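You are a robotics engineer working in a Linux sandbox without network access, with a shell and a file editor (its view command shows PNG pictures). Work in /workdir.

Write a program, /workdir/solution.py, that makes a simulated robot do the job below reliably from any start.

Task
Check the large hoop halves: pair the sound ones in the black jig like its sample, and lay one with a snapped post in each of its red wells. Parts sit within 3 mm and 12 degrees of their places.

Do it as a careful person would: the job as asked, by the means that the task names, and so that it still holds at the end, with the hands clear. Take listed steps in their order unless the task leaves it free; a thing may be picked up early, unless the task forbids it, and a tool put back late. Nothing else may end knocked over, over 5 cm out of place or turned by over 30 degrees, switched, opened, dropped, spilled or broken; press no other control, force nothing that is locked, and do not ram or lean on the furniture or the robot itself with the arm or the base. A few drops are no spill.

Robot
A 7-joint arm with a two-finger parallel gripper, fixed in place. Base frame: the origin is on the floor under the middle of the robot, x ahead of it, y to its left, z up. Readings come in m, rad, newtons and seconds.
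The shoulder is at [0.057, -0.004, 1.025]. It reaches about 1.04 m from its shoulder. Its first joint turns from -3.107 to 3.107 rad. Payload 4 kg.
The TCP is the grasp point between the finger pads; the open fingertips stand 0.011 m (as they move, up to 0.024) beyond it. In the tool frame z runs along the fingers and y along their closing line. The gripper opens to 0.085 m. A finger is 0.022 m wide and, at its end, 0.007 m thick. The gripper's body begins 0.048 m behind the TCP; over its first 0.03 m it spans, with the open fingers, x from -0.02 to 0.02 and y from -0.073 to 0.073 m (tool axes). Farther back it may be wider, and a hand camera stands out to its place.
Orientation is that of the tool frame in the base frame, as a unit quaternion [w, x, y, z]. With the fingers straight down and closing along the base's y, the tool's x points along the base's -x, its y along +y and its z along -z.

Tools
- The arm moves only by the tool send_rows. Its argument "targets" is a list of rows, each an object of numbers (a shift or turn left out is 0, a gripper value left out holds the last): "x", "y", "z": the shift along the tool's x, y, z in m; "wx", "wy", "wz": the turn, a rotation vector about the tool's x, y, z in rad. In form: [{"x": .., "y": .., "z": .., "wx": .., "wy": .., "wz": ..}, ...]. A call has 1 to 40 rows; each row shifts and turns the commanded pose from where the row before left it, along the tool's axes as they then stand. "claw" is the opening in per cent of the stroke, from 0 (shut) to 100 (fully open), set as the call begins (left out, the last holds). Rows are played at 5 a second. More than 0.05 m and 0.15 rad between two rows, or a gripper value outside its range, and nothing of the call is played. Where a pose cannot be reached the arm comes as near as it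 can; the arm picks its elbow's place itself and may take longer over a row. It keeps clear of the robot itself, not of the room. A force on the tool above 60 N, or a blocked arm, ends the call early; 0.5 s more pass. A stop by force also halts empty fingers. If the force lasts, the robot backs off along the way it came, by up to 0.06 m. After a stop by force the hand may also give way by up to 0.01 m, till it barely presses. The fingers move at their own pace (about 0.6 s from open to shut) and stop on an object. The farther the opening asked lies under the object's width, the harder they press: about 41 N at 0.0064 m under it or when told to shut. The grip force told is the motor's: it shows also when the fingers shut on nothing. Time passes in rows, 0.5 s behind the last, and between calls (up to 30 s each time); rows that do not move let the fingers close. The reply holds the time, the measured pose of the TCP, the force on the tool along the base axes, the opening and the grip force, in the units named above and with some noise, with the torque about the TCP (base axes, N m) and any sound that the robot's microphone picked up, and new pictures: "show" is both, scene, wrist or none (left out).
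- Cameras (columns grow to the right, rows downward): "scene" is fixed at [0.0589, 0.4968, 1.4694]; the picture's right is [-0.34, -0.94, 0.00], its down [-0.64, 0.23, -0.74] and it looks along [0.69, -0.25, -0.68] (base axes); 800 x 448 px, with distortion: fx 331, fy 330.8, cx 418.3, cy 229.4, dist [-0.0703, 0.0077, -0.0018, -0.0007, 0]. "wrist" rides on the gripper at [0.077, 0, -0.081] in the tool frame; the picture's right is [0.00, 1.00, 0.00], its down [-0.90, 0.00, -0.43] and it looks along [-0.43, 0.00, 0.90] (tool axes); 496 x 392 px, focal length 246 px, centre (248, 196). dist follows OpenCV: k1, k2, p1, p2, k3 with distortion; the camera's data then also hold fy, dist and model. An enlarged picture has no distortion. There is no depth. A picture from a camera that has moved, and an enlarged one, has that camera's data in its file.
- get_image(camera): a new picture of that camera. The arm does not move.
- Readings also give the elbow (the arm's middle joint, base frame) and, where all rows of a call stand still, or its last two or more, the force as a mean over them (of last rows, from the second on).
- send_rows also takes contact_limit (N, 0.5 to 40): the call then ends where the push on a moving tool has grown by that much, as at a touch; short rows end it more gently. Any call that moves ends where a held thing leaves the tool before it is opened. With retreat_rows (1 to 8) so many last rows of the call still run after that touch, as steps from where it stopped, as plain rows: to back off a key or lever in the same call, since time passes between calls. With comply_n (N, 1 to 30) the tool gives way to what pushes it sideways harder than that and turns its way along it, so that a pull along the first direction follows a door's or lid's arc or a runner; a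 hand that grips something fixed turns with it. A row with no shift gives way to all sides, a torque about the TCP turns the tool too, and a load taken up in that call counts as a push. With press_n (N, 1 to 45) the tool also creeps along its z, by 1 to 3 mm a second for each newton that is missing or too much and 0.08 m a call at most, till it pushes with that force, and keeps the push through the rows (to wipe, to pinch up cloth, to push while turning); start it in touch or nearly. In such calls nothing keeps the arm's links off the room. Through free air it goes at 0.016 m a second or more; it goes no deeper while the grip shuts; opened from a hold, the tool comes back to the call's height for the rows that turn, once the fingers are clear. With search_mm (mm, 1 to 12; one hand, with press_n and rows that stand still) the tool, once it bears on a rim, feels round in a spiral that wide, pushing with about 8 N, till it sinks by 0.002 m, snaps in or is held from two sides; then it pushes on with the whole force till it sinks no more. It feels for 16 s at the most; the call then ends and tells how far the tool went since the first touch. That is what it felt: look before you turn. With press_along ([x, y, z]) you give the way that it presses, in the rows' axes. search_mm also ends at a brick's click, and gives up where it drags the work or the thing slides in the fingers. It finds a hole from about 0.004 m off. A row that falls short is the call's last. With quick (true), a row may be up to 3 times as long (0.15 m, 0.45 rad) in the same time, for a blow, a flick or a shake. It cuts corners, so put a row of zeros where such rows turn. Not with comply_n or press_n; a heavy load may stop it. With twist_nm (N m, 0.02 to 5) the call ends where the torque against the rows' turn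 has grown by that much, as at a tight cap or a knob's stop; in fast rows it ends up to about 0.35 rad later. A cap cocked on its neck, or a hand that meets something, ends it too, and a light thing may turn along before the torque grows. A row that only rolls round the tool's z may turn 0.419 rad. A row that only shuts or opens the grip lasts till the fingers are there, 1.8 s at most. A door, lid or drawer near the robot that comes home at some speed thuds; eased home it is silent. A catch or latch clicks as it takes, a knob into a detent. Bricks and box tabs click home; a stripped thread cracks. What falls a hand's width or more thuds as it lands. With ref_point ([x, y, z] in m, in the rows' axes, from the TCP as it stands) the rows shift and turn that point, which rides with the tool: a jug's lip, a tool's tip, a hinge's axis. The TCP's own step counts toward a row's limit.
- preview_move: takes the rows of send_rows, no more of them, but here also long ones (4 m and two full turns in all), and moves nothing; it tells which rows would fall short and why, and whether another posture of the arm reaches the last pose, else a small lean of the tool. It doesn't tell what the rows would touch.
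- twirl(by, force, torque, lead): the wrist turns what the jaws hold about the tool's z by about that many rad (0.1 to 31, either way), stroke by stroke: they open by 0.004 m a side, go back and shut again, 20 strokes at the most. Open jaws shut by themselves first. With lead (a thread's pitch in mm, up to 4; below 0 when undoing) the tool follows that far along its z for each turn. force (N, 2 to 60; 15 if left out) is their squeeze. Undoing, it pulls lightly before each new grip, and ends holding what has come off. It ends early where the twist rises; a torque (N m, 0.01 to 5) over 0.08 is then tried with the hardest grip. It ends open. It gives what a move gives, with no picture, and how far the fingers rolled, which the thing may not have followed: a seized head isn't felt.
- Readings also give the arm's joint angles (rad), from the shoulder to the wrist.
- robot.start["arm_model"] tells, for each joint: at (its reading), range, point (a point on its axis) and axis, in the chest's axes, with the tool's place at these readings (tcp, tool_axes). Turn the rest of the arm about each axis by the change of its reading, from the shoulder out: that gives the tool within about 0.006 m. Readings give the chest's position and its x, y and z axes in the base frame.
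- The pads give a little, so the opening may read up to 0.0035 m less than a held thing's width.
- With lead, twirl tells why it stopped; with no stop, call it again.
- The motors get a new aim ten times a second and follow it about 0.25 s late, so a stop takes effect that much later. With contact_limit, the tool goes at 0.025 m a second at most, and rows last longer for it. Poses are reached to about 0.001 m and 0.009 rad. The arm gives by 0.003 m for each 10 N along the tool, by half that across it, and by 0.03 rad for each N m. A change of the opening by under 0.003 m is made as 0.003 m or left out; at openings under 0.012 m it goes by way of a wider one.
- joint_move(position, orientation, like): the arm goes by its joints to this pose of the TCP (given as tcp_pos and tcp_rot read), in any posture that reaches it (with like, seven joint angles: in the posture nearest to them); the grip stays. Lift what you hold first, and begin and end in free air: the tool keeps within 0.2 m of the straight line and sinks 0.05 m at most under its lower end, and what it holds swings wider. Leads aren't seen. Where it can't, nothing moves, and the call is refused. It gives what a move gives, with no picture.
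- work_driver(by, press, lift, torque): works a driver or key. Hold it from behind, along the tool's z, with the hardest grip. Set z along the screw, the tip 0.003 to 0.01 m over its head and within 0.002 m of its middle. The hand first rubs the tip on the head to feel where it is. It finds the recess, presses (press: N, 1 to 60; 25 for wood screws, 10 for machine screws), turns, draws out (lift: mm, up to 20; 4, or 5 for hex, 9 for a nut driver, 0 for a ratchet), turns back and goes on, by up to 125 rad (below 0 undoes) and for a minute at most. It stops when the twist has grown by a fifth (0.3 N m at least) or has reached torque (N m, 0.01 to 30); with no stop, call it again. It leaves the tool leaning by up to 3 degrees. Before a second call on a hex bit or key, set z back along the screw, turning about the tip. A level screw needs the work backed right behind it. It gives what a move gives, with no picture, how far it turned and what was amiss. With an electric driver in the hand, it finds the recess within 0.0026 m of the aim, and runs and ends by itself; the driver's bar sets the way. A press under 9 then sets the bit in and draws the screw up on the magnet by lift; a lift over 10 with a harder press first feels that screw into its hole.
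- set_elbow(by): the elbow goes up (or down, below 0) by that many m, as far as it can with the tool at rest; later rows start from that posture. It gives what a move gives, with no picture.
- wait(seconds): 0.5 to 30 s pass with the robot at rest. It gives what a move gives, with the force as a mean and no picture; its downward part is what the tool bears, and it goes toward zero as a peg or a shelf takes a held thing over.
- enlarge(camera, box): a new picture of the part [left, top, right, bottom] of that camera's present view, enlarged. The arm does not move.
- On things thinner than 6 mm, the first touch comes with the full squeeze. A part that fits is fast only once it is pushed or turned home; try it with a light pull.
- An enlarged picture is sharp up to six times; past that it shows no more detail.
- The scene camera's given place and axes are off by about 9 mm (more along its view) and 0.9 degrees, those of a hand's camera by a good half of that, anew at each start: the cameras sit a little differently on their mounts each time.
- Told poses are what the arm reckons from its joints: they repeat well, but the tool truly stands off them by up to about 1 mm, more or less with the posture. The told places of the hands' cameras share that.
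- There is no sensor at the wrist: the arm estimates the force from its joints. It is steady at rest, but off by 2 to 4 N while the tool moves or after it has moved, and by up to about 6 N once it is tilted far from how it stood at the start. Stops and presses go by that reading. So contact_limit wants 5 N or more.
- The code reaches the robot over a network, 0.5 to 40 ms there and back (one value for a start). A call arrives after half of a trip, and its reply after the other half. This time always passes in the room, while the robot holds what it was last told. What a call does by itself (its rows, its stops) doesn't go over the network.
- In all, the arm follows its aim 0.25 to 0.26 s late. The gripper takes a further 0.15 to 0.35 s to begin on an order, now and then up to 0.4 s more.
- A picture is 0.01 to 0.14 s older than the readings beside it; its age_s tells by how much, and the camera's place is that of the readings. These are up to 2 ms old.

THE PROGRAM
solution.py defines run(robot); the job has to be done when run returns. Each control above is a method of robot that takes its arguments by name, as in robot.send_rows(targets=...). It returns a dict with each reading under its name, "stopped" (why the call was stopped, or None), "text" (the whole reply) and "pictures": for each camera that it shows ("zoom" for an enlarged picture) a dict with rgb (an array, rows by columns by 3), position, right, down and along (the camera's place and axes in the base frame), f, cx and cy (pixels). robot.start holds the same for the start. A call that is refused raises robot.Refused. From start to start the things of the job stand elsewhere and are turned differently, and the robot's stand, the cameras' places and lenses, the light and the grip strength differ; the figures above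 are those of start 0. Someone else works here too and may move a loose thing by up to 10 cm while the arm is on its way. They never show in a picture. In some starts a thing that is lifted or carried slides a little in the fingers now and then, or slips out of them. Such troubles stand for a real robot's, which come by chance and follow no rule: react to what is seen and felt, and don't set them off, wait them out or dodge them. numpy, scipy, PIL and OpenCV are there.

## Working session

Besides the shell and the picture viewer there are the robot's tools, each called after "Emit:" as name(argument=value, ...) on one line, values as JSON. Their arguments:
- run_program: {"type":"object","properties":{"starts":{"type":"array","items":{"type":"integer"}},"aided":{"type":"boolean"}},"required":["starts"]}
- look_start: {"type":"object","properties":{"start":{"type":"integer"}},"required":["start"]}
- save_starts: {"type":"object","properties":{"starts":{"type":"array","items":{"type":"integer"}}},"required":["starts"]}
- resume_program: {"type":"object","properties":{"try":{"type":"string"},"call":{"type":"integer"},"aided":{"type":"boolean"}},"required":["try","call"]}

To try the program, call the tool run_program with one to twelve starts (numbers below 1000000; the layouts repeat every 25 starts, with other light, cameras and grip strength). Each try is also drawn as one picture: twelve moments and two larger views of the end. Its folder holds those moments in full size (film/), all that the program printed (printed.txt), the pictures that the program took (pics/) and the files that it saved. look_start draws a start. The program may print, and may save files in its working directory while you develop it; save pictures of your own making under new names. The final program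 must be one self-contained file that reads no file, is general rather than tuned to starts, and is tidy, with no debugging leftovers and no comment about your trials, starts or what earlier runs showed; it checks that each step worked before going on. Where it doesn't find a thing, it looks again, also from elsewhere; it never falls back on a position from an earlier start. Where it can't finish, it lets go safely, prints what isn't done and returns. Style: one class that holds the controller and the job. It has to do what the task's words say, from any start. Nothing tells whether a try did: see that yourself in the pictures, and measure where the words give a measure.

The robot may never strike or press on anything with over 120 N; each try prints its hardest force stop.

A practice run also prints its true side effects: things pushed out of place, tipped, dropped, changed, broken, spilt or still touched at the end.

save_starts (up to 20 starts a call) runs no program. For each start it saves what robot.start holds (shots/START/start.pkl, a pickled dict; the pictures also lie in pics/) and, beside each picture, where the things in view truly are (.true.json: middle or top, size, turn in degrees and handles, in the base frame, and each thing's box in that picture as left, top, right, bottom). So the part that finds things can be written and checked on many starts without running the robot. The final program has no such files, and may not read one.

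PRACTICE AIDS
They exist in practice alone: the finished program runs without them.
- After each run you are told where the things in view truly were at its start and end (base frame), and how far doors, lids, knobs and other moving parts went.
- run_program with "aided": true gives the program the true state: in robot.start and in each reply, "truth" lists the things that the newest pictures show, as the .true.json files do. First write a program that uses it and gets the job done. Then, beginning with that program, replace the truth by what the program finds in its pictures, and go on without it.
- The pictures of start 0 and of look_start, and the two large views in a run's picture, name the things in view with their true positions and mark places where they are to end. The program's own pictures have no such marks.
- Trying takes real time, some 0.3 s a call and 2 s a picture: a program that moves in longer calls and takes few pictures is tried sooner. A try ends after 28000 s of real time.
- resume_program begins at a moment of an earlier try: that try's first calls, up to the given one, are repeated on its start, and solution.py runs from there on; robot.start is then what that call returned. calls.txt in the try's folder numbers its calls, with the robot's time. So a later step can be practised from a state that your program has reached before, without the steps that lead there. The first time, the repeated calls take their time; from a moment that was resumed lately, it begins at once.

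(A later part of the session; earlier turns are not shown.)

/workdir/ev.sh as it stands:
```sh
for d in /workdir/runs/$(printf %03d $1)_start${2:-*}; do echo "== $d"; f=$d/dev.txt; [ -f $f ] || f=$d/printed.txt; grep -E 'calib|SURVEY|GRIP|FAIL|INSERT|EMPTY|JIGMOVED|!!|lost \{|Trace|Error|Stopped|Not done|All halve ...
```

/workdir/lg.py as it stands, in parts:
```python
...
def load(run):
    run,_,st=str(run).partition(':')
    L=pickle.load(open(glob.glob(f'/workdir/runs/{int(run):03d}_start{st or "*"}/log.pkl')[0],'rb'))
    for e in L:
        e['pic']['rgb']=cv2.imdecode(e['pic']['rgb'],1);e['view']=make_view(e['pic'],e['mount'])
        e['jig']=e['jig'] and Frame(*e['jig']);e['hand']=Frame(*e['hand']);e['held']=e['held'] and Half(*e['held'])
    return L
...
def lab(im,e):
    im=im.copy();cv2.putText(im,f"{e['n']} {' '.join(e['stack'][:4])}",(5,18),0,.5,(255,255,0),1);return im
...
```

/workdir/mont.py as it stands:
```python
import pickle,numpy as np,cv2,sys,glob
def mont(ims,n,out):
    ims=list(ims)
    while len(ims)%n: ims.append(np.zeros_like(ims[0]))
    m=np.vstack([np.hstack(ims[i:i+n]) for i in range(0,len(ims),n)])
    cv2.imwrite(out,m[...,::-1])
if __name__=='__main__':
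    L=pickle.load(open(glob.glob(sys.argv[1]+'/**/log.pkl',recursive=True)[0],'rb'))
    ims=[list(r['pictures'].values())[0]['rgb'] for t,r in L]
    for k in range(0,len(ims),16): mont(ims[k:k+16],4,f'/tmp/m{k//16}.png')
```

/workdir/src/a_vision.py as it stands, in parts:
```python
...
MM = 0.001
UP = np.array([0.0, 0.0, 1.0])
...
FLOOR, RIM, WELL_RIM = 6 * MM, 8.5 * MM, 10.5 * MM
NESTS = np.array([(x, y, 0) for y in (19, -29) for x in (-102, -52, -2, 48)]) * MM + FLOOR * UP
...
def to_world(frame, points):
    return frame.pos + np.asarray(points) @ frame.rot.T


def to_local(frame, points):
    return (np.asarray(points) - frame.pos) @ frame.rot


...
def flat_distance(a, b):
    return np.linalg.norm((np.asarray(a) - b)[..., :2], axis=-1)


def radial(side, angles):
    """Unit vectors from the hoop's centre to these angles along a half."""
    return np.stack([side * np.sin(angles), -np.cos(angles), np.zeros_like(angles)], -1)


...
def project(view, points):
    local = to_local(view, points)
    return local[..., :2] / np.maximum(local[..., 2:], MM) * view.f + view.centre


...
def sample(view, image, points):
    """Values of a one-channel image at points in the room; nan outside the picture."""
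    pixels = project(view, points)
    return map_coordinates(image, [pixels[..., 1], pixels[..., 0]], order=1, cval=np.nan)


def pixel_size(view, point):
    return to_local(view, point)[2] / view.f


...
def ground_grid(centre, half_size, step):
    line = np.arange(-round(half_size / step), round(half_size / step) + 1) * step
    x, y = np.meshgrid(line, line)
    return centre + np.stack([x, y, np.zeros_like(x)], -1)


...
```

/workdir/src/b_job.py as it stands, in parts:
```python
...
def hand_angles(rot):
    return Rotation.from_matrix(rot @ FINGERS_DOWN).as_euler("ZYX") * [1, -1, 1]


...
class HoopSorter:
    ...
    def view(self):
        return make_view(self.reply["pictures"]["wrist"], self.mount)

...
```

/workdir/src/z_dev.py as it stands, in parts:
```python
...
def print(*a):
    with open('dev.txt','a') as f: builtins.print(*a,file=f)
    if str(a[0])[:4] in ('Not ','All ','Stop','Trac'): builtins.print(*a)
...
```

```bash
cd /workdir && cat > t7.py <<'E'
from lg import *
for run,n in (('10:4',246),('10:5',222)):
    A,B={}, {}
    for e in load(run):
        if e['truth'] and e['n']<n+22:
            for t in e['truth']:
                if 'beaded' in t['name'] and t['centre'][2]<.766: (A if e['n']<=n else B)[tuple(t['centre'])]=(t['yaw'],t['tilt'])
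    print(run,'new',{k:v for k,v in B.items() if k not in A})
E
python3 t7.py; for s in 0 2 3 6 7 8; do N=40 sh ev.sh 10 $s; done
```

```text
10:4 new {(0.573, 0.089, 0.764): (-82.0, 0)}
10:5 new {(0.646, 0.488, 0.764): (-61.0, 0)}
== /workdir/runs/010_start0
[8 29] calib True [ 0.0031 -0.0004 -0.0007  0.0078 -0.0002  0.0039] [ 0.6756 -0.0495  0.7599] -90.04
[32 48] SURVEY {'post': 7, 'broken': 2, 'catch': 7}  [0.89, 0.89, 0.9, 0.91]
[65 97]  GRIP (1.55, array([2.24, 0.55, 0.  ]), 0.038) r 0.477
[278 412]  GRIP (2.55, array([-0.49,  0.55, -0.  ]), 0.019) r 0.743
[305 453]  JIGMOVED [ 0.81 -0.18  0.  ] 0.04 8
[323 481]  JIGMOVED [-0.78  0.41  0.  ] 0.07 8
All halves are in place.
== /workdir/runs/010_start2
[8 29] calib True [ 0.001   0.0024 -0.0042  0.0003 -0.0022 -0.0067] [ 0.6752 -0.0495  0.7601] -89.94
[30 46] SURVEY {'post': 7, 'broken': 2, 'catch': 7}  [0.89, 0.89, 0.9, 0.9]
[65 95]  GRIP (1.5, array([-0.23, -0.  ,  0.  ]), 0.019) r 0.508
[215 309]  GRIP (1.55, array([ 0.64,  0.55, -0.  ]), 0.038) r 0.719
[249 358]  GRIP (1.55, array([-0.27,  0.55, -0.  ]), 0.038) r 0.72
[282 402]  GRIP (2.55, array([-0.49,  0.55,  0.  ]), 0.019) r 0.821
[312 448]  GRIP (1.55, array([-0.84,  0.55, -0.  ]), 0.038) r 0.735
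All halves are in place.
== /workdir/runs/010_start3
[8 29] calib True [-0.0025  0.0034  0.0099 -0.0022  0.0061  0.0053] [ 0.725  -0.0495  0.7602] -90.07
[33 48] SURVEY {'post': 7, 'broken': 2, 'catch': 7}  [0.88, 0.89, 0.89, 0.91]
[35 52]  GRIP (1.5, array([-0.01, -0.  ,  0.  ]), 0.019) r 0.521
   !! 118 send_rows ['stopped in row 5: the held thing left the tool; the commanded pose is now the measured one'] [0.6855, -0.1477, 0.8122] 0.0227 [-0.175, 1.009, 0.145, 0.981, -0.129, 1.16
[118 176]  RELEASE-EMPTY 0.0227 0.1 [ 0.6854 -0.1478  0.7882]
[134 195] SURVEY {'post': 5, 'broken': 2, 'catch': 5}  [0.88, 0.89, 0.9, 0.91]
[201 296]  HELDFAIL [-0.14  0.47] -6.2 0.72 0.0312 jig [725.   -49.46] -90.07 781.1 | T beaded [0.694, 0.046, 0.781] -97.0 1
[221 323] SURVEY {'post': 3, 'broken': 2, 'catch': 4}  [0.62, 0.89, 0.91, 0.91]
[259 384]  GRIP (1.55, array([-1.18,  0.55,  0.  ]), 0.038) r 0.731
[316 468]  GRIP (1.55, array([ 0.66,  0.55, -0.  ]), 0.038) r 0.767
[361 538]  GRIP (1.8, array([-0.67,  0.8 , -0.  ]), 0.038) r 0.869
All halves are in place.
== /workdir/runs/010_start6
[8 30] calib True [-0.0027 -0.0044  0.0141  0.0119  0.0072  0.002 ] [0.724  0.0007 0.7598] -89.58
[29 48] SURVEY {'post': 7, 'broken': 2, 'catch': 7}  [0.87, 0.9, 0.94, 0.94]
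[46 72]  GRIP (1.55, array([2.27, 0.55, 0.  ]), 0.038) r 0.518
[59 94]  GRIP (1.5, array([-0.09, -0.  ,  0.  ]), 0.019) r 0.517
[90 139]  GRIP (1.5, array([-0.56, -0.  ,  0.  ]), 0.019) r 0.524
[264 401]  GRIP (1.55, array([ 1.16,  0.55, -0.  ]), 0.038) r 0.798
[306 458]  INSERT True 5 22 [-0.22  0.03  0.19] -0.9 [0.0, -0.9, 1.0]
[312 465]  GRIP (1.55, array([-0.25,  0.55,  0.  ]), 0.038) r 0.706
[348 521]  HELDFAIL [2.24 0.06] 0.7 0.76 0.0285 jig [724.     0.68] -89.58 781.3 | T broken [0.746, -0.107, 0.782] -90.0 1
[366 549] SURVEY {'post': 0, 'broken': 2, 'catch': 0}  [0.97, 1.0]
All halves are in place.
== /workdir/runs/010_start7
[8 27] calib True [ 0.0004 -0.0012  0.0091 -0.0036 -0.0014  0.0018] [0.3719 0.5126 0.7604] -45.12
[33 46] SURVEY {'post': 7, 'broken': 2, 'catch': 7}  [0.81, 0.89, 0.9, 0.9]
[35 49]  GRIP (1.5, array([ 0.21, -0.  ,  0.  ]), 0.019) r 0.414
[48 70]  GRIP (1.5, array([ 0.92, -0.  ,  0.  ]), 0.019) r 0.526
[78 110]  GRIP (1.5, array([ 1.03, -0.  ,  0.  ]), 0.019) r 0.439
   !! 241 send_rows ['stopped in row 11: the held thing left the tool; the commanded pose is now the measured one'] [0.3455, 0.497, 0.8061] 0.022 [0.859, 0.899, -0.372, 1.326, 0.358, 0.984, 
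[241 350]  RELEASE-EMPTY 0.022 0.1 [0.3457 0.4969 0.7821]
[262 371] SURVEY {'post': 2, 'broken': 2, 'catch': 2}  [0.81, 0.93, 0.99, 1.0]
[264 375]  GRIP (1, array([ 1.05, -0.  ,  0.  ]), 0.019) r 0.585
[283 409]  HELDFAIL [-1.14  0.12] -6.9 0.66 0.0285 jig [371.87 512.57] -45.12 779.8 | T post h [0.347, 0.496, 0.78] -52.0 1
[304 436] SURVEY {'post': 2, 'broken': 2, 'catch': 2}  [0.81, 0.93, 0.94, 0.99]
[338 492]  GRIP (1.55, array([1.89, 0.55, 0.  ]), 0.038) r 0.736
All halves are in place.
== /workdir/runs/010_start8
[8 30] calib True [-0.0002  0.0025 -0.0043 -0.0042 -0.002  -0.0001] [0.7256 0.0493 0.7609] -90.01
[36 50] SURVEY {'post': 7, 'broken': 2, 'catch': 7}  [0.9, 0.9, 0.9, 0.93]
[38 53]  GRIP (1.5, array([ 0.11, -0.  ,  0.  ]), 0.019) r 0.5
[51 72]  GRIP (1.55, array([ 2.52,  0.55, -0.  ]), 0.038) r 0.517
[64 95]  GRIP (1.5, array([-0.51, -0.  ,  0.  ]), 0.019) r 0.525
[228 328]  GRIP (2.55, array([0.46, 0.55, 0.  ]), 0.019) r 0.751
[275 394]  GRIP (1.55, array([-0.86,  0.55,  0.  ]), 0.038) r 0.798
[308 441]  GRIP (1.55, array([0.93, 0.55, 0.  ]), 0.038) r 0.737
[337 484]  GRIP (1.8, array([ 0.45,  0.8 , -0.  ]), 0.038) r 0.849
[380 547]  GRIP (2.55, array([-0.29,  0.55,  0.  ]), 0.019) r 0.817
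All halves are in place.
```

```bash
cd /workdir && grep -nE '^\[(11[0-9]|12[0-9]|13[0-9]|14[0-5]) ' runs/010_start4/dev.txt | cut -c1-200; echo; grep -nE '^\[(27[5-9]|28[0-9]|29[0-9]|30[0-9]|310) ' runs/010_start6/dev.txt | cut -c1-200; for s in 0 2 3 4 5 6 7 8; do echo start $s; grep -iE ' insert ' runs/010_start$s/dev.txt | awk '{printf "%s/%s ", $5,$6}'; echo; grep -iE '\]  (jig|JIGMOVED) ' runs/010_start$s/dev.txt | sed -E 's/.*(jig|JIGMOVED) //; s/ 0\.  ?\]/]/' | tr '\n' ';'; echo; done
```

```text
34:[110 166] HANDLE 2 post [544.9 152.4 764. ] yaw 74.4 sc 0.97
35:[112 167]  read post [545.2 152.8 763.4] yaw 73.9 sc 0.99 | T post h [0.545, 0.156, 0.764] 74.0 0
36:[117 176]  pick 0.0284 23.1 z 3.7
37:[119 182]  held [-0.3   0.17] 0.9 0.8 0.0284 jig [674.51 -50.25] -89.94 780.8 | T post h [0.694, -0.044, 0.782] -91.0 2
38:[140 204]  INSERT True 5 21 [-0.4   0.76  0.7 ] -1.1 [-1.1, -1.6, -1.5]
39:[141 206]  drift [0. 0. 0.] -77.0
40:[143 207]  sits 2 [0.34 0.67] -1.7 0.9 | T post h [0.694, -0.043, 0.77] -92.0 0
41:[144 210]  jig [0.05 0.01 0.  ] -0.07 8
42:[144 210] HANDLE 3 catch [ 545.2 -169.2  763.4] yaw -148.4 sc 1.00

119:[275 418] HANDLE 12 post [607.1 270.2 763.9] yaw 49.7 sc 0.84
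120:[277 420]  read post [607.  269.2 763.5] yaw 50.0 sc 1.00 | T post h [0.609, 0.272, 0.764] 50.0 0
121:[282 429]  pick 0.0285 19.8 z 3.5
122:[284 434]  held [0.41 0.05] 0.5 0.74 0.0285 jig [724.     0.68] -89.58 779.8 | T post h [0.696, -0.044, 0.781] -91.0 0
123:[306 458]  INSERT True 5 22 [-0.22  0.03  0.19] -0.9 [0.0, -0.9, 1.0]
124:[307 459]  drift [0.  0.1 0.1] -77.0
125:[309 460]  sits 12 [0.6  0.04] -1.7 0.91 | T post h [0.696, -0.043, 0.77] -92.0 0
126:[310 463]  jig [-0.59  0.27  0.  ] 0.01 8
127:[310 463] HANDLE 13 catch [737.1 211.2 763.5] yaw 0.4 sc 1.00
start 0
1/2 1/3 1/2 1/5 1/7 1/4 1/7 1/3 1/12 1/2 1/2 1/3 1/10 1/3 1/5 1/3 
[-0.04 -0.13 ] 0.07 8;[-0.32  0.04 ] -0.01 8;[-0.25 -0.15 ] 0.08 8;[-0.34  0.13 ] 0.07 8;[0.04 0.13] 0.09 8;[-0.12  0.04 ] 0.01 8;[-0.1   0.14 ] 0.14 8;[0.07 0.22] -0.01 8;[ 0.45 -0.14 ] -0.03 8;[-0.02 -0.1  ] -0.03 8;[ 0.08 -0.02 ] 0.03 8;[-0.19  0.05 ] 0.07 8;[-0.1  -0.11 ] 0.02 8;[ 0.81 -0.18 ] 0.04 8;[-0.78  0.41 ] 0.07 8;[-0.14 -0.14 ] 0.02 8;[-0.01 -0.12 ] -0.07 8;
start 2
1/4 1/3 1/2 1/6 1/5 1/5 1/2 1/2 1/2 1/8 1/8 1/6 1/3 1/2 1/8 1/2 
[-0.19  0.07 ] -0.02 8;[-0.29  0.13 ] -0.03 8;[-0.01  0.01 ] -0.05 8;[-0.26 -0.03 ] -0.05 8;[-0.19 -0.14 ] -0.05 8;[-0.18  0.05 ] -0.0 8;[0.23 0.51] 0.06 8;[-0.12 -0.18 ] -0.06 8;[-0.07 -0.14 ] -0.03 8;[-0.24 -0.3  ] -0.03 8;[-0.17  0.09 ] -0.04 8;[-0.07  0.22 ] 0.01 8;[ 0.13 -0.11 ] -0.02 8;[0.12 0.06] 0.02 8;[-0.  -0.1 ] -0.03 8;[-0.04  0.14 ] -0.01 8;[-0.06  0.19 ] -0.01 8;
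start 3
1/4 1/2 1/3 1/3 1/3 1/4 1/12 1/5 1/5 1/12 1/6 1/3 1/2 1/5 1/2 1/3 
[ 0.08 -0.23 ] 0.01 8;[-0.   -0.05 ] 0.03 8;[-0.01 -0.02 ] -0.02 8;[-0.05  0.13 ] -0.01 8;[ 0.04 -0.05 ] 0.0 8;[-0.12 -0.32 ] -0.05 8;[-0.03  0.04 ] 0.0 8;[ 0.02 -0.22 ] 0.01 8;[0.12 0.07] 0.01 8;[0.   0.02] 0.02 8;[0.33 0.01] 0.03 8;[ 0.09 -0.14 ] 0.01 8;[-0.17 -0.25 ] -0.05 8;[ 0.13 -0.34 ] 0.01 8;[-0.   -0.24 ] 0.04 8;[-0.06  0.02 ] -0.0 8;[ 0.11 -0.38 ] -0.07 8;[ 0.13 -0.34 ] -0.02 8;[-0.   -0.06 ] 0.04 8;
start 4
1/3 1/2 5/21 1/3 1/4 1/2 1/2 1/3 1/4 1/3 1/2 1/3 1/6 1/4 1/6 1/4 
[-0.    0.19 ] -0.05 8;[0.17 0.12] 0.02 8;[0.05 0.01] -0.07 8;[0.15 0.11] -0.01 8;[-0.03  0.11 ] -0.02 8;[ 0.09 -0.05 ] -0.02 8;[-0.24 -0.32 ] -0.04 8;[-0.02  0.17 ] -0.07 8;[0.29 0.22] -0.04 8;[0.2  0.17] 0.0 8;[ 0.21 -0.15 ] -0.09 8;[0.13 0.13] 0.06 8;[0.15 0.02] -0.04 8;[0.16 0.03] -0.05 8;[-0.33  0.11 ] 0.01 8;[0.21 0.27] -0.05 8;[ 0.68 -0.29 ] -0.06 8;[-0.76  0.4  ] -0.0 8;
start 5
1/5 1/4 1/3 3/8 1/5 1/2 1/6 1/5 1/2 1/5 1/7 1/2 1/4 1/2 1/6 1/2 
[-0.13 -0.14 ] 0.04 7;[ 0.04 -0.31 ] -0.09 7;[-0.76  0.58 ] 0.22 7;[ 0.86 -0.78 ] -0.28 7;[-0.13 -0.21 ] 0.12 7;[-0.14  0.12 ] 0.14 7;[0.05 0.03] 0.12 7;[0.04 0.05] -0.01 7;[-0.16  0.1  ] 0.0 7;[-0.06 -0.52 ] -0.06 7;[0.04 0.38] 0.11 7;[ 0.02 -0.   ] 0.06 7;[ 0.34 -0.01 ] 0.12 7;[0.16 0.04] 0.11 7;[ 0.34 -0.09 ] 0.0 7;[0.18 0.03] 0.08 7;[ 0.17 -0.12 ] 0.05 7;[0.35 0.14] 0.1 7;
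start 6
1/2 1/5 1/2 1/4 1/3 1/3 1/3 1/3 1/3 1/6 1/2 1/2 5/22 1/3 1/2 1/3 
[-0.19  0.19 ] -0.01 8;[-0.27  0.21 ] -0.02 8;[-0.45  0.12 ] 0.02 8;[-0.37  0.42 ] -0.01 8;[-0.26  0.38 ] 0.01 8;[-0.61  0.35 ] -0.01 8;[-0.26  0.34 ] -0.03 8;[-0.15  0.27 ] 0.01 8;[-0.56  0.3  ] 0.02 8;[-0.52  0.05 ] 0.01 8;[-0.15  0.33 ] -0.04 8;[0.  0.4] -0.02 8;[-0.59  0.27 ] 0.01 8;[-0.54  0.36 ] 0.02 8;[-0.49  0.24 ] -0.03 8;[-0.32  0.17 ] -0.05 8;[-0.32  0.12 ] -0.05 8;[-0.27  0.28 ] -0.01 8;
start 7
1/4 1/5 1/3 1/3 1/3 1/3 1/2 1/3 1/2 1/3 1/2 1/4 1/3 1/6 1/4 1/2 
[ 0.08 -0.12 ] -0.05 8;[ 0.1  -0.12 ] -0.02 8;[-0.1 -0.2 ] -0.07 8;[-0.4  -0.16 ] -0.03 8;[0.08 0.02] -0.04 8;[0.02 0.15] -0.02 8;[0.19 0.  ] -0.05 8;[-0.02 -0.08 ] -0.01 8;[ 0.01 -0.35 ] -0.05 8;[-0.05  0.1  ] -0.06 8;[ 0.28 -0.08 ] 0.02 7;[-0.05 -0.15 ] -0.01 8;[0.04 0.06] -0.03 8;[0.17 0.01] -0.04 8;[ 0.08 -0.08 ] -0.08 8;[0.08 0.05] -0.02 8;[0.06 0.12] 0.01 8;[0.03 0.08] -0.06 8;[-0.08  0.15 ] -0.04 8;
start 8
1/3 1/12 1/2 1/2 1/2 1/4 1/3 1/3 1/3 1/4 1/4 1/7 1/3 1/2 1/2 1/3 
[-0.47 -0.17 ] 0.03 8;[-0.24 -0.12 ] 0.03 8;[ 0.19 -0.18 ] 0.05 8;[0.28 0.17] 0.05 8;[-0.2  -0.29 ] 0.04 8;[-0.22 -0.23 ] 0.01 8;[-0.15 -0.19 ] -0.04 8;[-0.05 -0.14 ] -0.01 8;[-0.15 -0.14 ] -0.04 8;[-0.04 -0.31 ] 0.05 8;[-0.18 -0.16 ] 0.05 8;[-0.11 -0.33 ] 0.07 8;[ 0.25 -0.16 ] 0.05 8;[-0.04 -0.21 ] 0.0 8;[ 0.05 -0.22 ] 0.03 8;[ 0.17 -0.02 ] -0.0 8;[0.13 0.07] 0.04 8;
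```

```bash
cd /workdir && cat > t8.py <<'E'
from lg import *
ims=[]
for run,ns in (('10:4',range(40,215)),('10:6',range(230,310))):
    for e in load(run):
        if 'check_held' in e['stack'] and e['n'] in ns:
            v=e['view']; im=(255*(v.rgb/255.)**.6).astype(np.uint8).copy()
            a=np.linspace(0,2*np.pi,40)
            for nest in NESTS:
                for r in (10.5,17.5,21):
                    for p in project(v,to_world(e['jig'],nest+radial(1,a)*r*MM+(RIM-FLOOR)*UP)):
                        if abs(p).max()<2000: cv2.circle(im,tuple(int(x) for x in np.round(p)),1,(255,0,0),-1)
            ims.append(lab(im,e))
mont(ims[:9],3,'/tmp/m.png')
E
python3 t8.py
```

```text
(no output)
```

View /tmp/m.png

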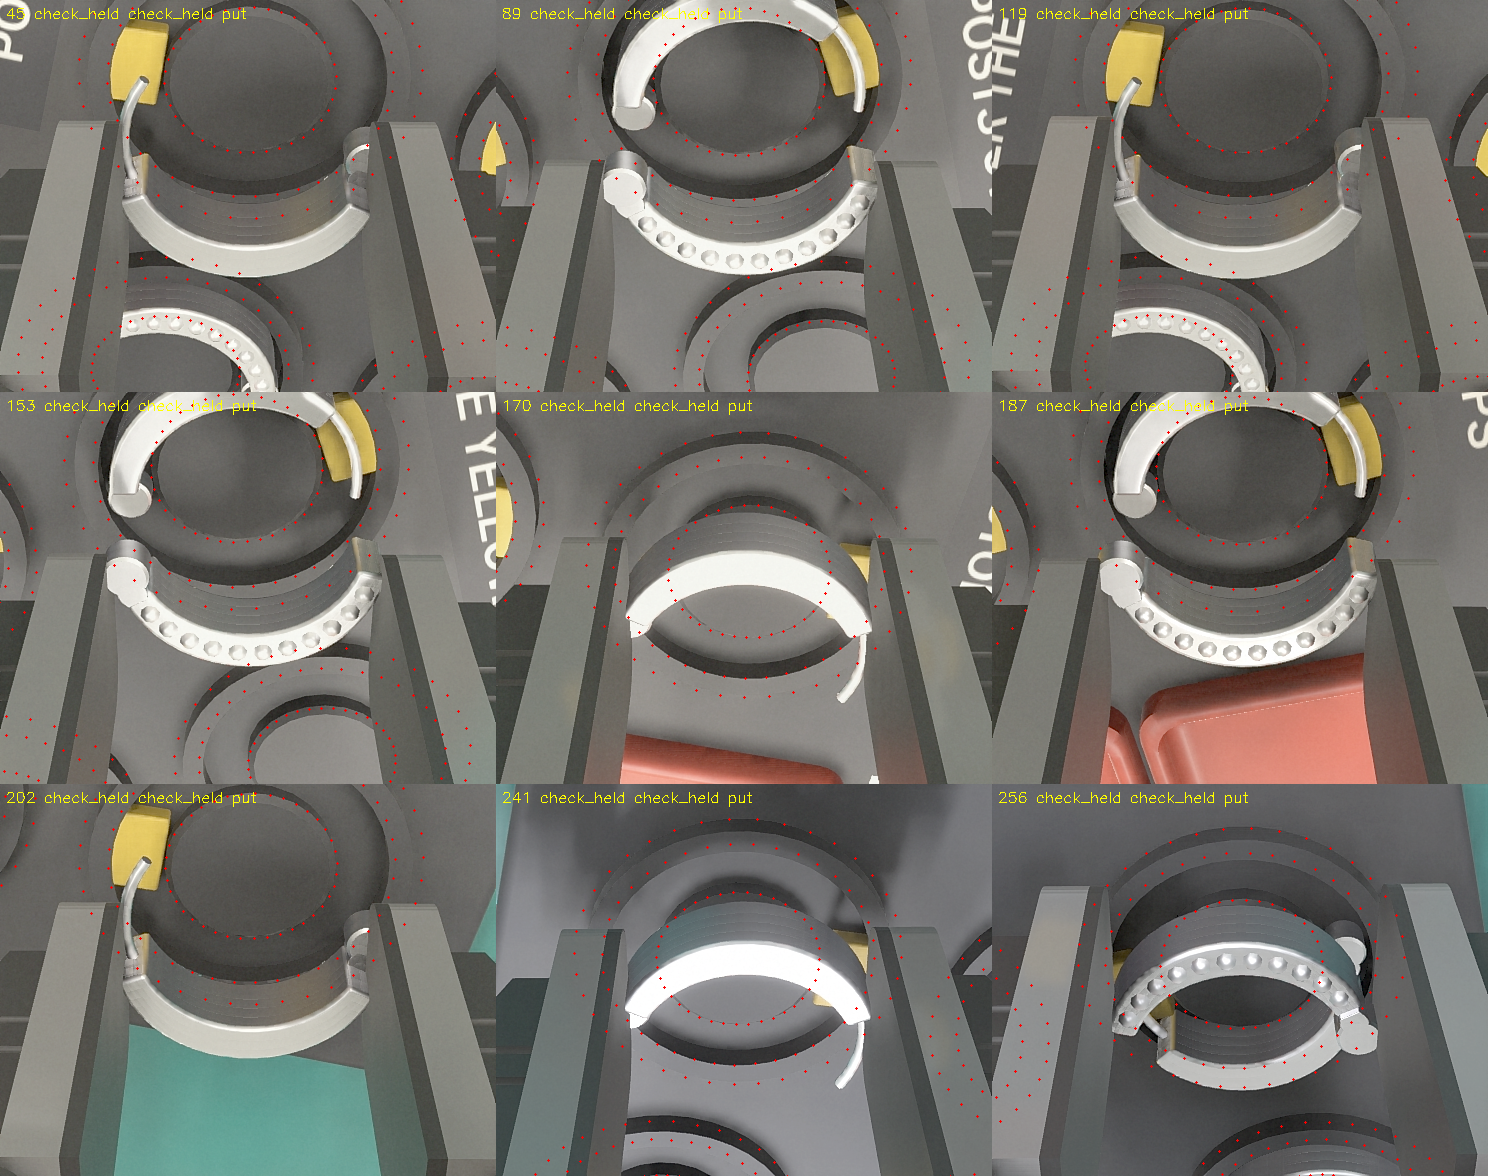

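```bash
cd /workdir && cat > t9.py <<'E'
from lg import *
import time
def nest_score(view, jig, nest, radii=(10.5,17.5,21), reach=2.5*MM, step=0.1*MM):
    out = radial(1, np.linspace(0, 2*np.pi, 60, endpoint=False)) @ jig.rot.T
    centre = to_world(jig, nest)
    P,N=[],[]
    for radius, facing in zip(radii,(1,-1,1)):
        foot = centre + out*radius*MM
        shows = facing*((view.pos-foot)*out).sum(1) > 0.02
        P += [foot+(RIM-FLOOR)*UP, foot[shows]]; N += [out,out[shows]]
    P,N=np.vstack(P),np.vstack(N)
    grey=np.log(cv2.GaussianBlur(view.rgb.astype(np.float32).mean(2),(0,0),1.2)+8)
    shifts=ground_grid(np.zeros(3),reach,step)
    d=1.5*pixel_size(view,centre)
    a,b=(sample(view,grey,shifts[:,:,None]+P+k*d*N) for k in (-1,1))
    S=np.nanmean(np.minimum(abs(a-b),0.1),-1)
    return S,shifts
if __name__=='__main__':
  for st in sys.argv[1:]:
    print('start',st)
    for e in load('10:'+st):
        if e['stack'] and e['stack'][0] in('check_held','put','inspect_jig') and e['cam']=='zoom':
            j=e['jig'];p=to_local(j,e['point']);k=flat_distance(NESTS,p).argmin()
            if flat_distance(NESTS[k],p)>.02: continue
            t=time.time();S,sh=nest_score(e['view'],j,NESTS[k]);i=np.unravel_index(S.argmax(),S.shape)
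            S2,_=nest_score(e['view'],j,NESTS[k]+[.006,.007,0])
            print(e['n'],e['stack'][0][:5],k,np.degrees(hand_angles(e['hand'].rot)[0]).round(),(sh[i]@j.rot/MM).round(1)[:2],(S.max()/np.median(S)).round(2),S.max().round(3),'false',(S2.max()/np.median(S2)).round(2),round(time.time()-t,2))
E
python3 t9.py 4 6
```

```text
start 4
45 check 1 -77.0 [0.3 0.4] 1.53 0.061 false 1.32 0.24
51 put 1 -77.0 [-1.7 -0.1] 1.39 0.054 false 1.18 0.2
89 check 1 76.0 [-0.7  0.3] 1.27 0.057 false 1.26 0.2
94 put 1 76.0 [ 1.3 -0.3] 1.35 0.062 false 1.24 0.21
119 check 2 -76.0 [-0.2  0.1] 1.46 0.059 false 1.34 0.19
143 put 2 -77.0 [-0.2  0.1] 1.4 0.055 false 1.19 0.21
153 check 2 76.0 [-0.8  0. ] 1.33 0.059 false 1.23 0.2
159 put 2 76.0 [1.5 0.1] 1.36 0.061 false 1.24 0.21
170 check 3 103.0 [-0.1  0.3] 1.37 0.057 false 1.17 0.21
177 put 3 103.0 [-0.7  0.3] 1.35 0.056 false 1.36 0.21
187 check 3 77.0 [-0.7  0. ] 1.3 0.061 false 1.29 0.2
192 put 3 77.0 [ 1.2 -0.2] 1.45 0.064 false 1.3 0.21
202 check 4 -76.0 [0.2 0.3] 1.52 0.06 false 1.3 0.2
207 put 4 -77.0 [-1.3 -0.2] 1.42 0.055 false 1.23 0.21
217 check 4 -104.0 [ 0.2 -0.3] 1.29 0.056 false 1.31 0.21
223 put 4 -104.0 [-1.4  0.9] 1.29 0.058 false 1.33 0.21
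233 check 5 103.0 [-0.3  0.5] 1.31 0.053 false 1.21 0.21
240 put 5 103.0 [1.2 0.8] 1.37 0.053 false 1.35 0.21
252 inspe 1 -4.0 [-0.6 -0.3] 1.42 0.067 false 1.22 0.2
253 inspe 2 -4.0 [0.6 1. ] 1.36 0.064 false 1.38 0.22
254 inspe 3 -4.0 [0.3 0.1] 1.51 0.069 false 1.4 0.22
255 inspe 4 -4.0 [-1.5 -0.2] 1.35 0.062 false 1.16 0.21
256 inspe 5 -4.0 [-0.9 -0.4] 1.54 0.066 false 1.21 0.2
274 check 5 76.0 [-0.7  0.5] 1.34 0.063 false 1.32 0.21
280 put 5 75.0 [ 1.1 -0.1] 1.39 0.062 false 1.24 0.21
290 check 6 103.0 [-0.6  0.1] 1.35 0.055 false 1.19 0.23
295 put 6 103.0 [-1.2 -0.1] 1.43 0.056 false 1.34 0.21
305 check 6 -103.0 [0.  0.1] 1.26 0.055 false 1.25 0.21
311 put 6 -104.0 [-1.8  0.4] 1.31 0.056 false 1.39 0.2
334 check 7 103.0 [-0.4  0. ] 1.34 0.055 false 1.13 0.2
343 put 7 103.0 [-0.3  0.2] 1.31 0.053 false 1.34 0.2
367 check 7 77.0 [-0.3  0.2] 1.3 0.062 false 1.26 0.19
374 put 7 77.0 [ 1.2 -0.3] 1.5 0.068 false 1.3 0.2
413 inspe 1 -4.0 [-0.3 -0.6] 1.42 0.066 false 1.28 0.19
414 inspe 2 -4.0 [0.9 0.7] 1.34 0.064 false 1.37 0.16
415 inspe 3 -4.0 [ 0.3 -0.2] 1.49 0.069 false 1.4 0.19
416 inspe 4 -4.0 [-1.1 -0.6] 1.34 0.061 false 1.15 0.21
417 inspe 5 -4.0 [-0.7 -0.9] 1.54 0.071 false 1.19 0.21
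418 inspe 6 -4.0 [-0.5 -0.8] 1.54 0.072 false 1.29 0.19
419 inspe 7 -4.0 [ 0.5 -0.7] 1.5 0.071 false 1.28 0.2
start 6
38 check 1 -76.0 [0.8 0.8] 1.53 0.058 false 1.28 0.18
43 put 1 -77.0 [0.2 0.1] 1.42 0.055 false 1.22 0.19
79 check 1 -105.0 [-0.5  0.5] 1.39 0.058 false 1.31 0.19
87 put 1 -105.0 [-1.2  0.8] 1.4 0.059 false 1.4 0.2
110 check 2 104.0 [-0.1 -0.2] 1.38 0.057 false 1.24 0.2
115 put 2 104.0 [-0.3  0.2] 1.33 0.057 false 1.31 0.2
125 check 2 77.0 [-0.4  0. ] 1.28 0.063 false 1.2 0.19
132 put 2 77.0 [1.6 0.4] 1.4 0.063 false 1.27 0.19
142 check 3 104.0 [ 0.1 -0.2] 1.36 0.057 false 1.26 0.2
148 put 3 104.0 [ 0.2 -0.1] 1.33 0.059 false 1.33 0.2
158 check 3 -103.0 [0.8 0.3] 1.29 0.054 false 1.35 0.2
164 put 3 -103.0 [-1.   0.1] 1.4 0.059 false 1.4 0.19
174 check 4 104.0 [-0.5  0.4] 1.33 0.054 false 1.19 0.19
180 put 4 104.0 [-0.8  0.9] 1.32 0.054 false 1.36 0.19
190 check 4 77.0 [-0.2  0.8] 1.29 0.063 false 1.25 0.18
196 put 4 77.0 [ 1.  -0.1] 1.34 0.059 false 1.26 0.19
206 check 5 -77.0 [0.2 0.2] 1.76 0.064 false 1.43 0.17
212 put 5 -77.0 [0.  0.5] 1.37 0.053 false 1.24 0.19
222 check 5 -105.0 [ 0.3 -0.4] 1.33 0.055 false 1.37 0.19
231 put 5 -105.0 [-1.3  0.4] 1.34 0.057 false 1.39 0.19
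241 check 6 103.0 [-0.  -0.1] 1.39 0.057 false 1.17 0.19
246 put 6 103.0 [-0.8  0.4] 1.44 0.061 false 1.33 0.19
256 check 6 -103.0 [0.2 0.2] 1.37 0.058 false 1.35 0.19
261 put 6 -102.0 [-1.8  0. ] 1.28 0.054 false 1.43 0.19
284 check 7 -76.0 [ 0.1 -0.4] 1.5 0.059 false 1.34 0.18
309 put 7 -77.0 [-1.1 -0.6] 1.38 0.054 false 1.21 0.19
332 check 7 -104.0 [ 0.3 -0.7] 1.39 0.058 false 1.26 0.19
338 put 7 -104.0 [-1.5  0. ] 1.36 0.057 false 1.4 0.19
354 inspe 1 1.0 [-1.1 -0.5] 1.57 0.067 false 1.27 0.18
355 inspe 2 1.0 [-0.8 -0.1] 1.34 0.062 false 1.33 0.16
356 inspe 3 1.0 [ 0.6 -0.9] 1.41 0.067 false 1.43 0.19
357 inspe 4 1.0 [-1.3 -0.9] 1.28 0.061 false 1.22 0.2
358 inspe 5 1.0 [-0.5 -1.2] 1.51 0.069 false 1.22 0.19
359 inspe 6 1.0 [-0.4 -1.1] 1.5 0.069 false 1.33 0.18
360 inspe 7 1.0 [-0.1 -1. ] 1.61 0.074 false 1.38 0.19
399 inspe 1 0.0 [-1.3 -0.5] 1.59 0.069 false 1.28 0.18
400 inspe 2 0.0 [-0.8 -0.2] 1.36 0.063 false 1.36 0.16
401 inspe 3 0.0 [ 0.5 -1. ] 1.41 0.067 false 1.38 0.19
402 inspe 4 0.0 [-1.6 -0.9] 1.28 0.061 false 1.21 0.2
403 inspe 5 0.0 [-0.8 -0.9] 1.5 0.068 false 1.23 0.19
404 inspe 6 0.0 [-0.5 -1.2] 1.51 0.07 false 1.3 0.19
405 inspe 7 0.0 [-0. -1.] 1.63 0.075 false 1.37 0.2
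```

```bash
cd /workdir && cat > t8.py <<'E'
from lg import *
ims=[]
for run,ns in (('10:4',(119,143,153,159,170,177)),):
    for e in load(run):
        if e['n'] in ns:
            v=e['view']; im=np.clip(v.rgb*2.4-40,0,255).astype(np.uint8)
            k=1.5
            im=cv2.resize(im,None,fx=k,fy=k,interpolation=cv2.INTER_CUBIC)
            a=np.linspace(0,2*np.pi,40)
            for nest in NESTS:
                for r,f in ((10.5,1),(17.5,-1),(21,1)):
                    out=radial(1,a)@e['jig'].rot.T;foot=to_world(e['jig'],nest)+out*r*MM
                    for P,c in ((foot+(RIM-FLOOR)*UP,(255,0,0)),(foot[f*((v.pos-foot)*out).sum(1)>.02],(0,255,0))):
                      for p in project(v,P):
                        if abs(p).max()<2000: cv2.circle(im,tuple(int(x) for x in np.round((p+.5)*k-.5)),1,c,-1)
            ims.append(lab(im,e))
cv2.imwrite('/tmp/m.png',np.vstack([np.hstack(ims[i:i+2]) for i in (0,2,4)])[...,::-1])
E
python3 t8.py
```

```text
(no output)
```

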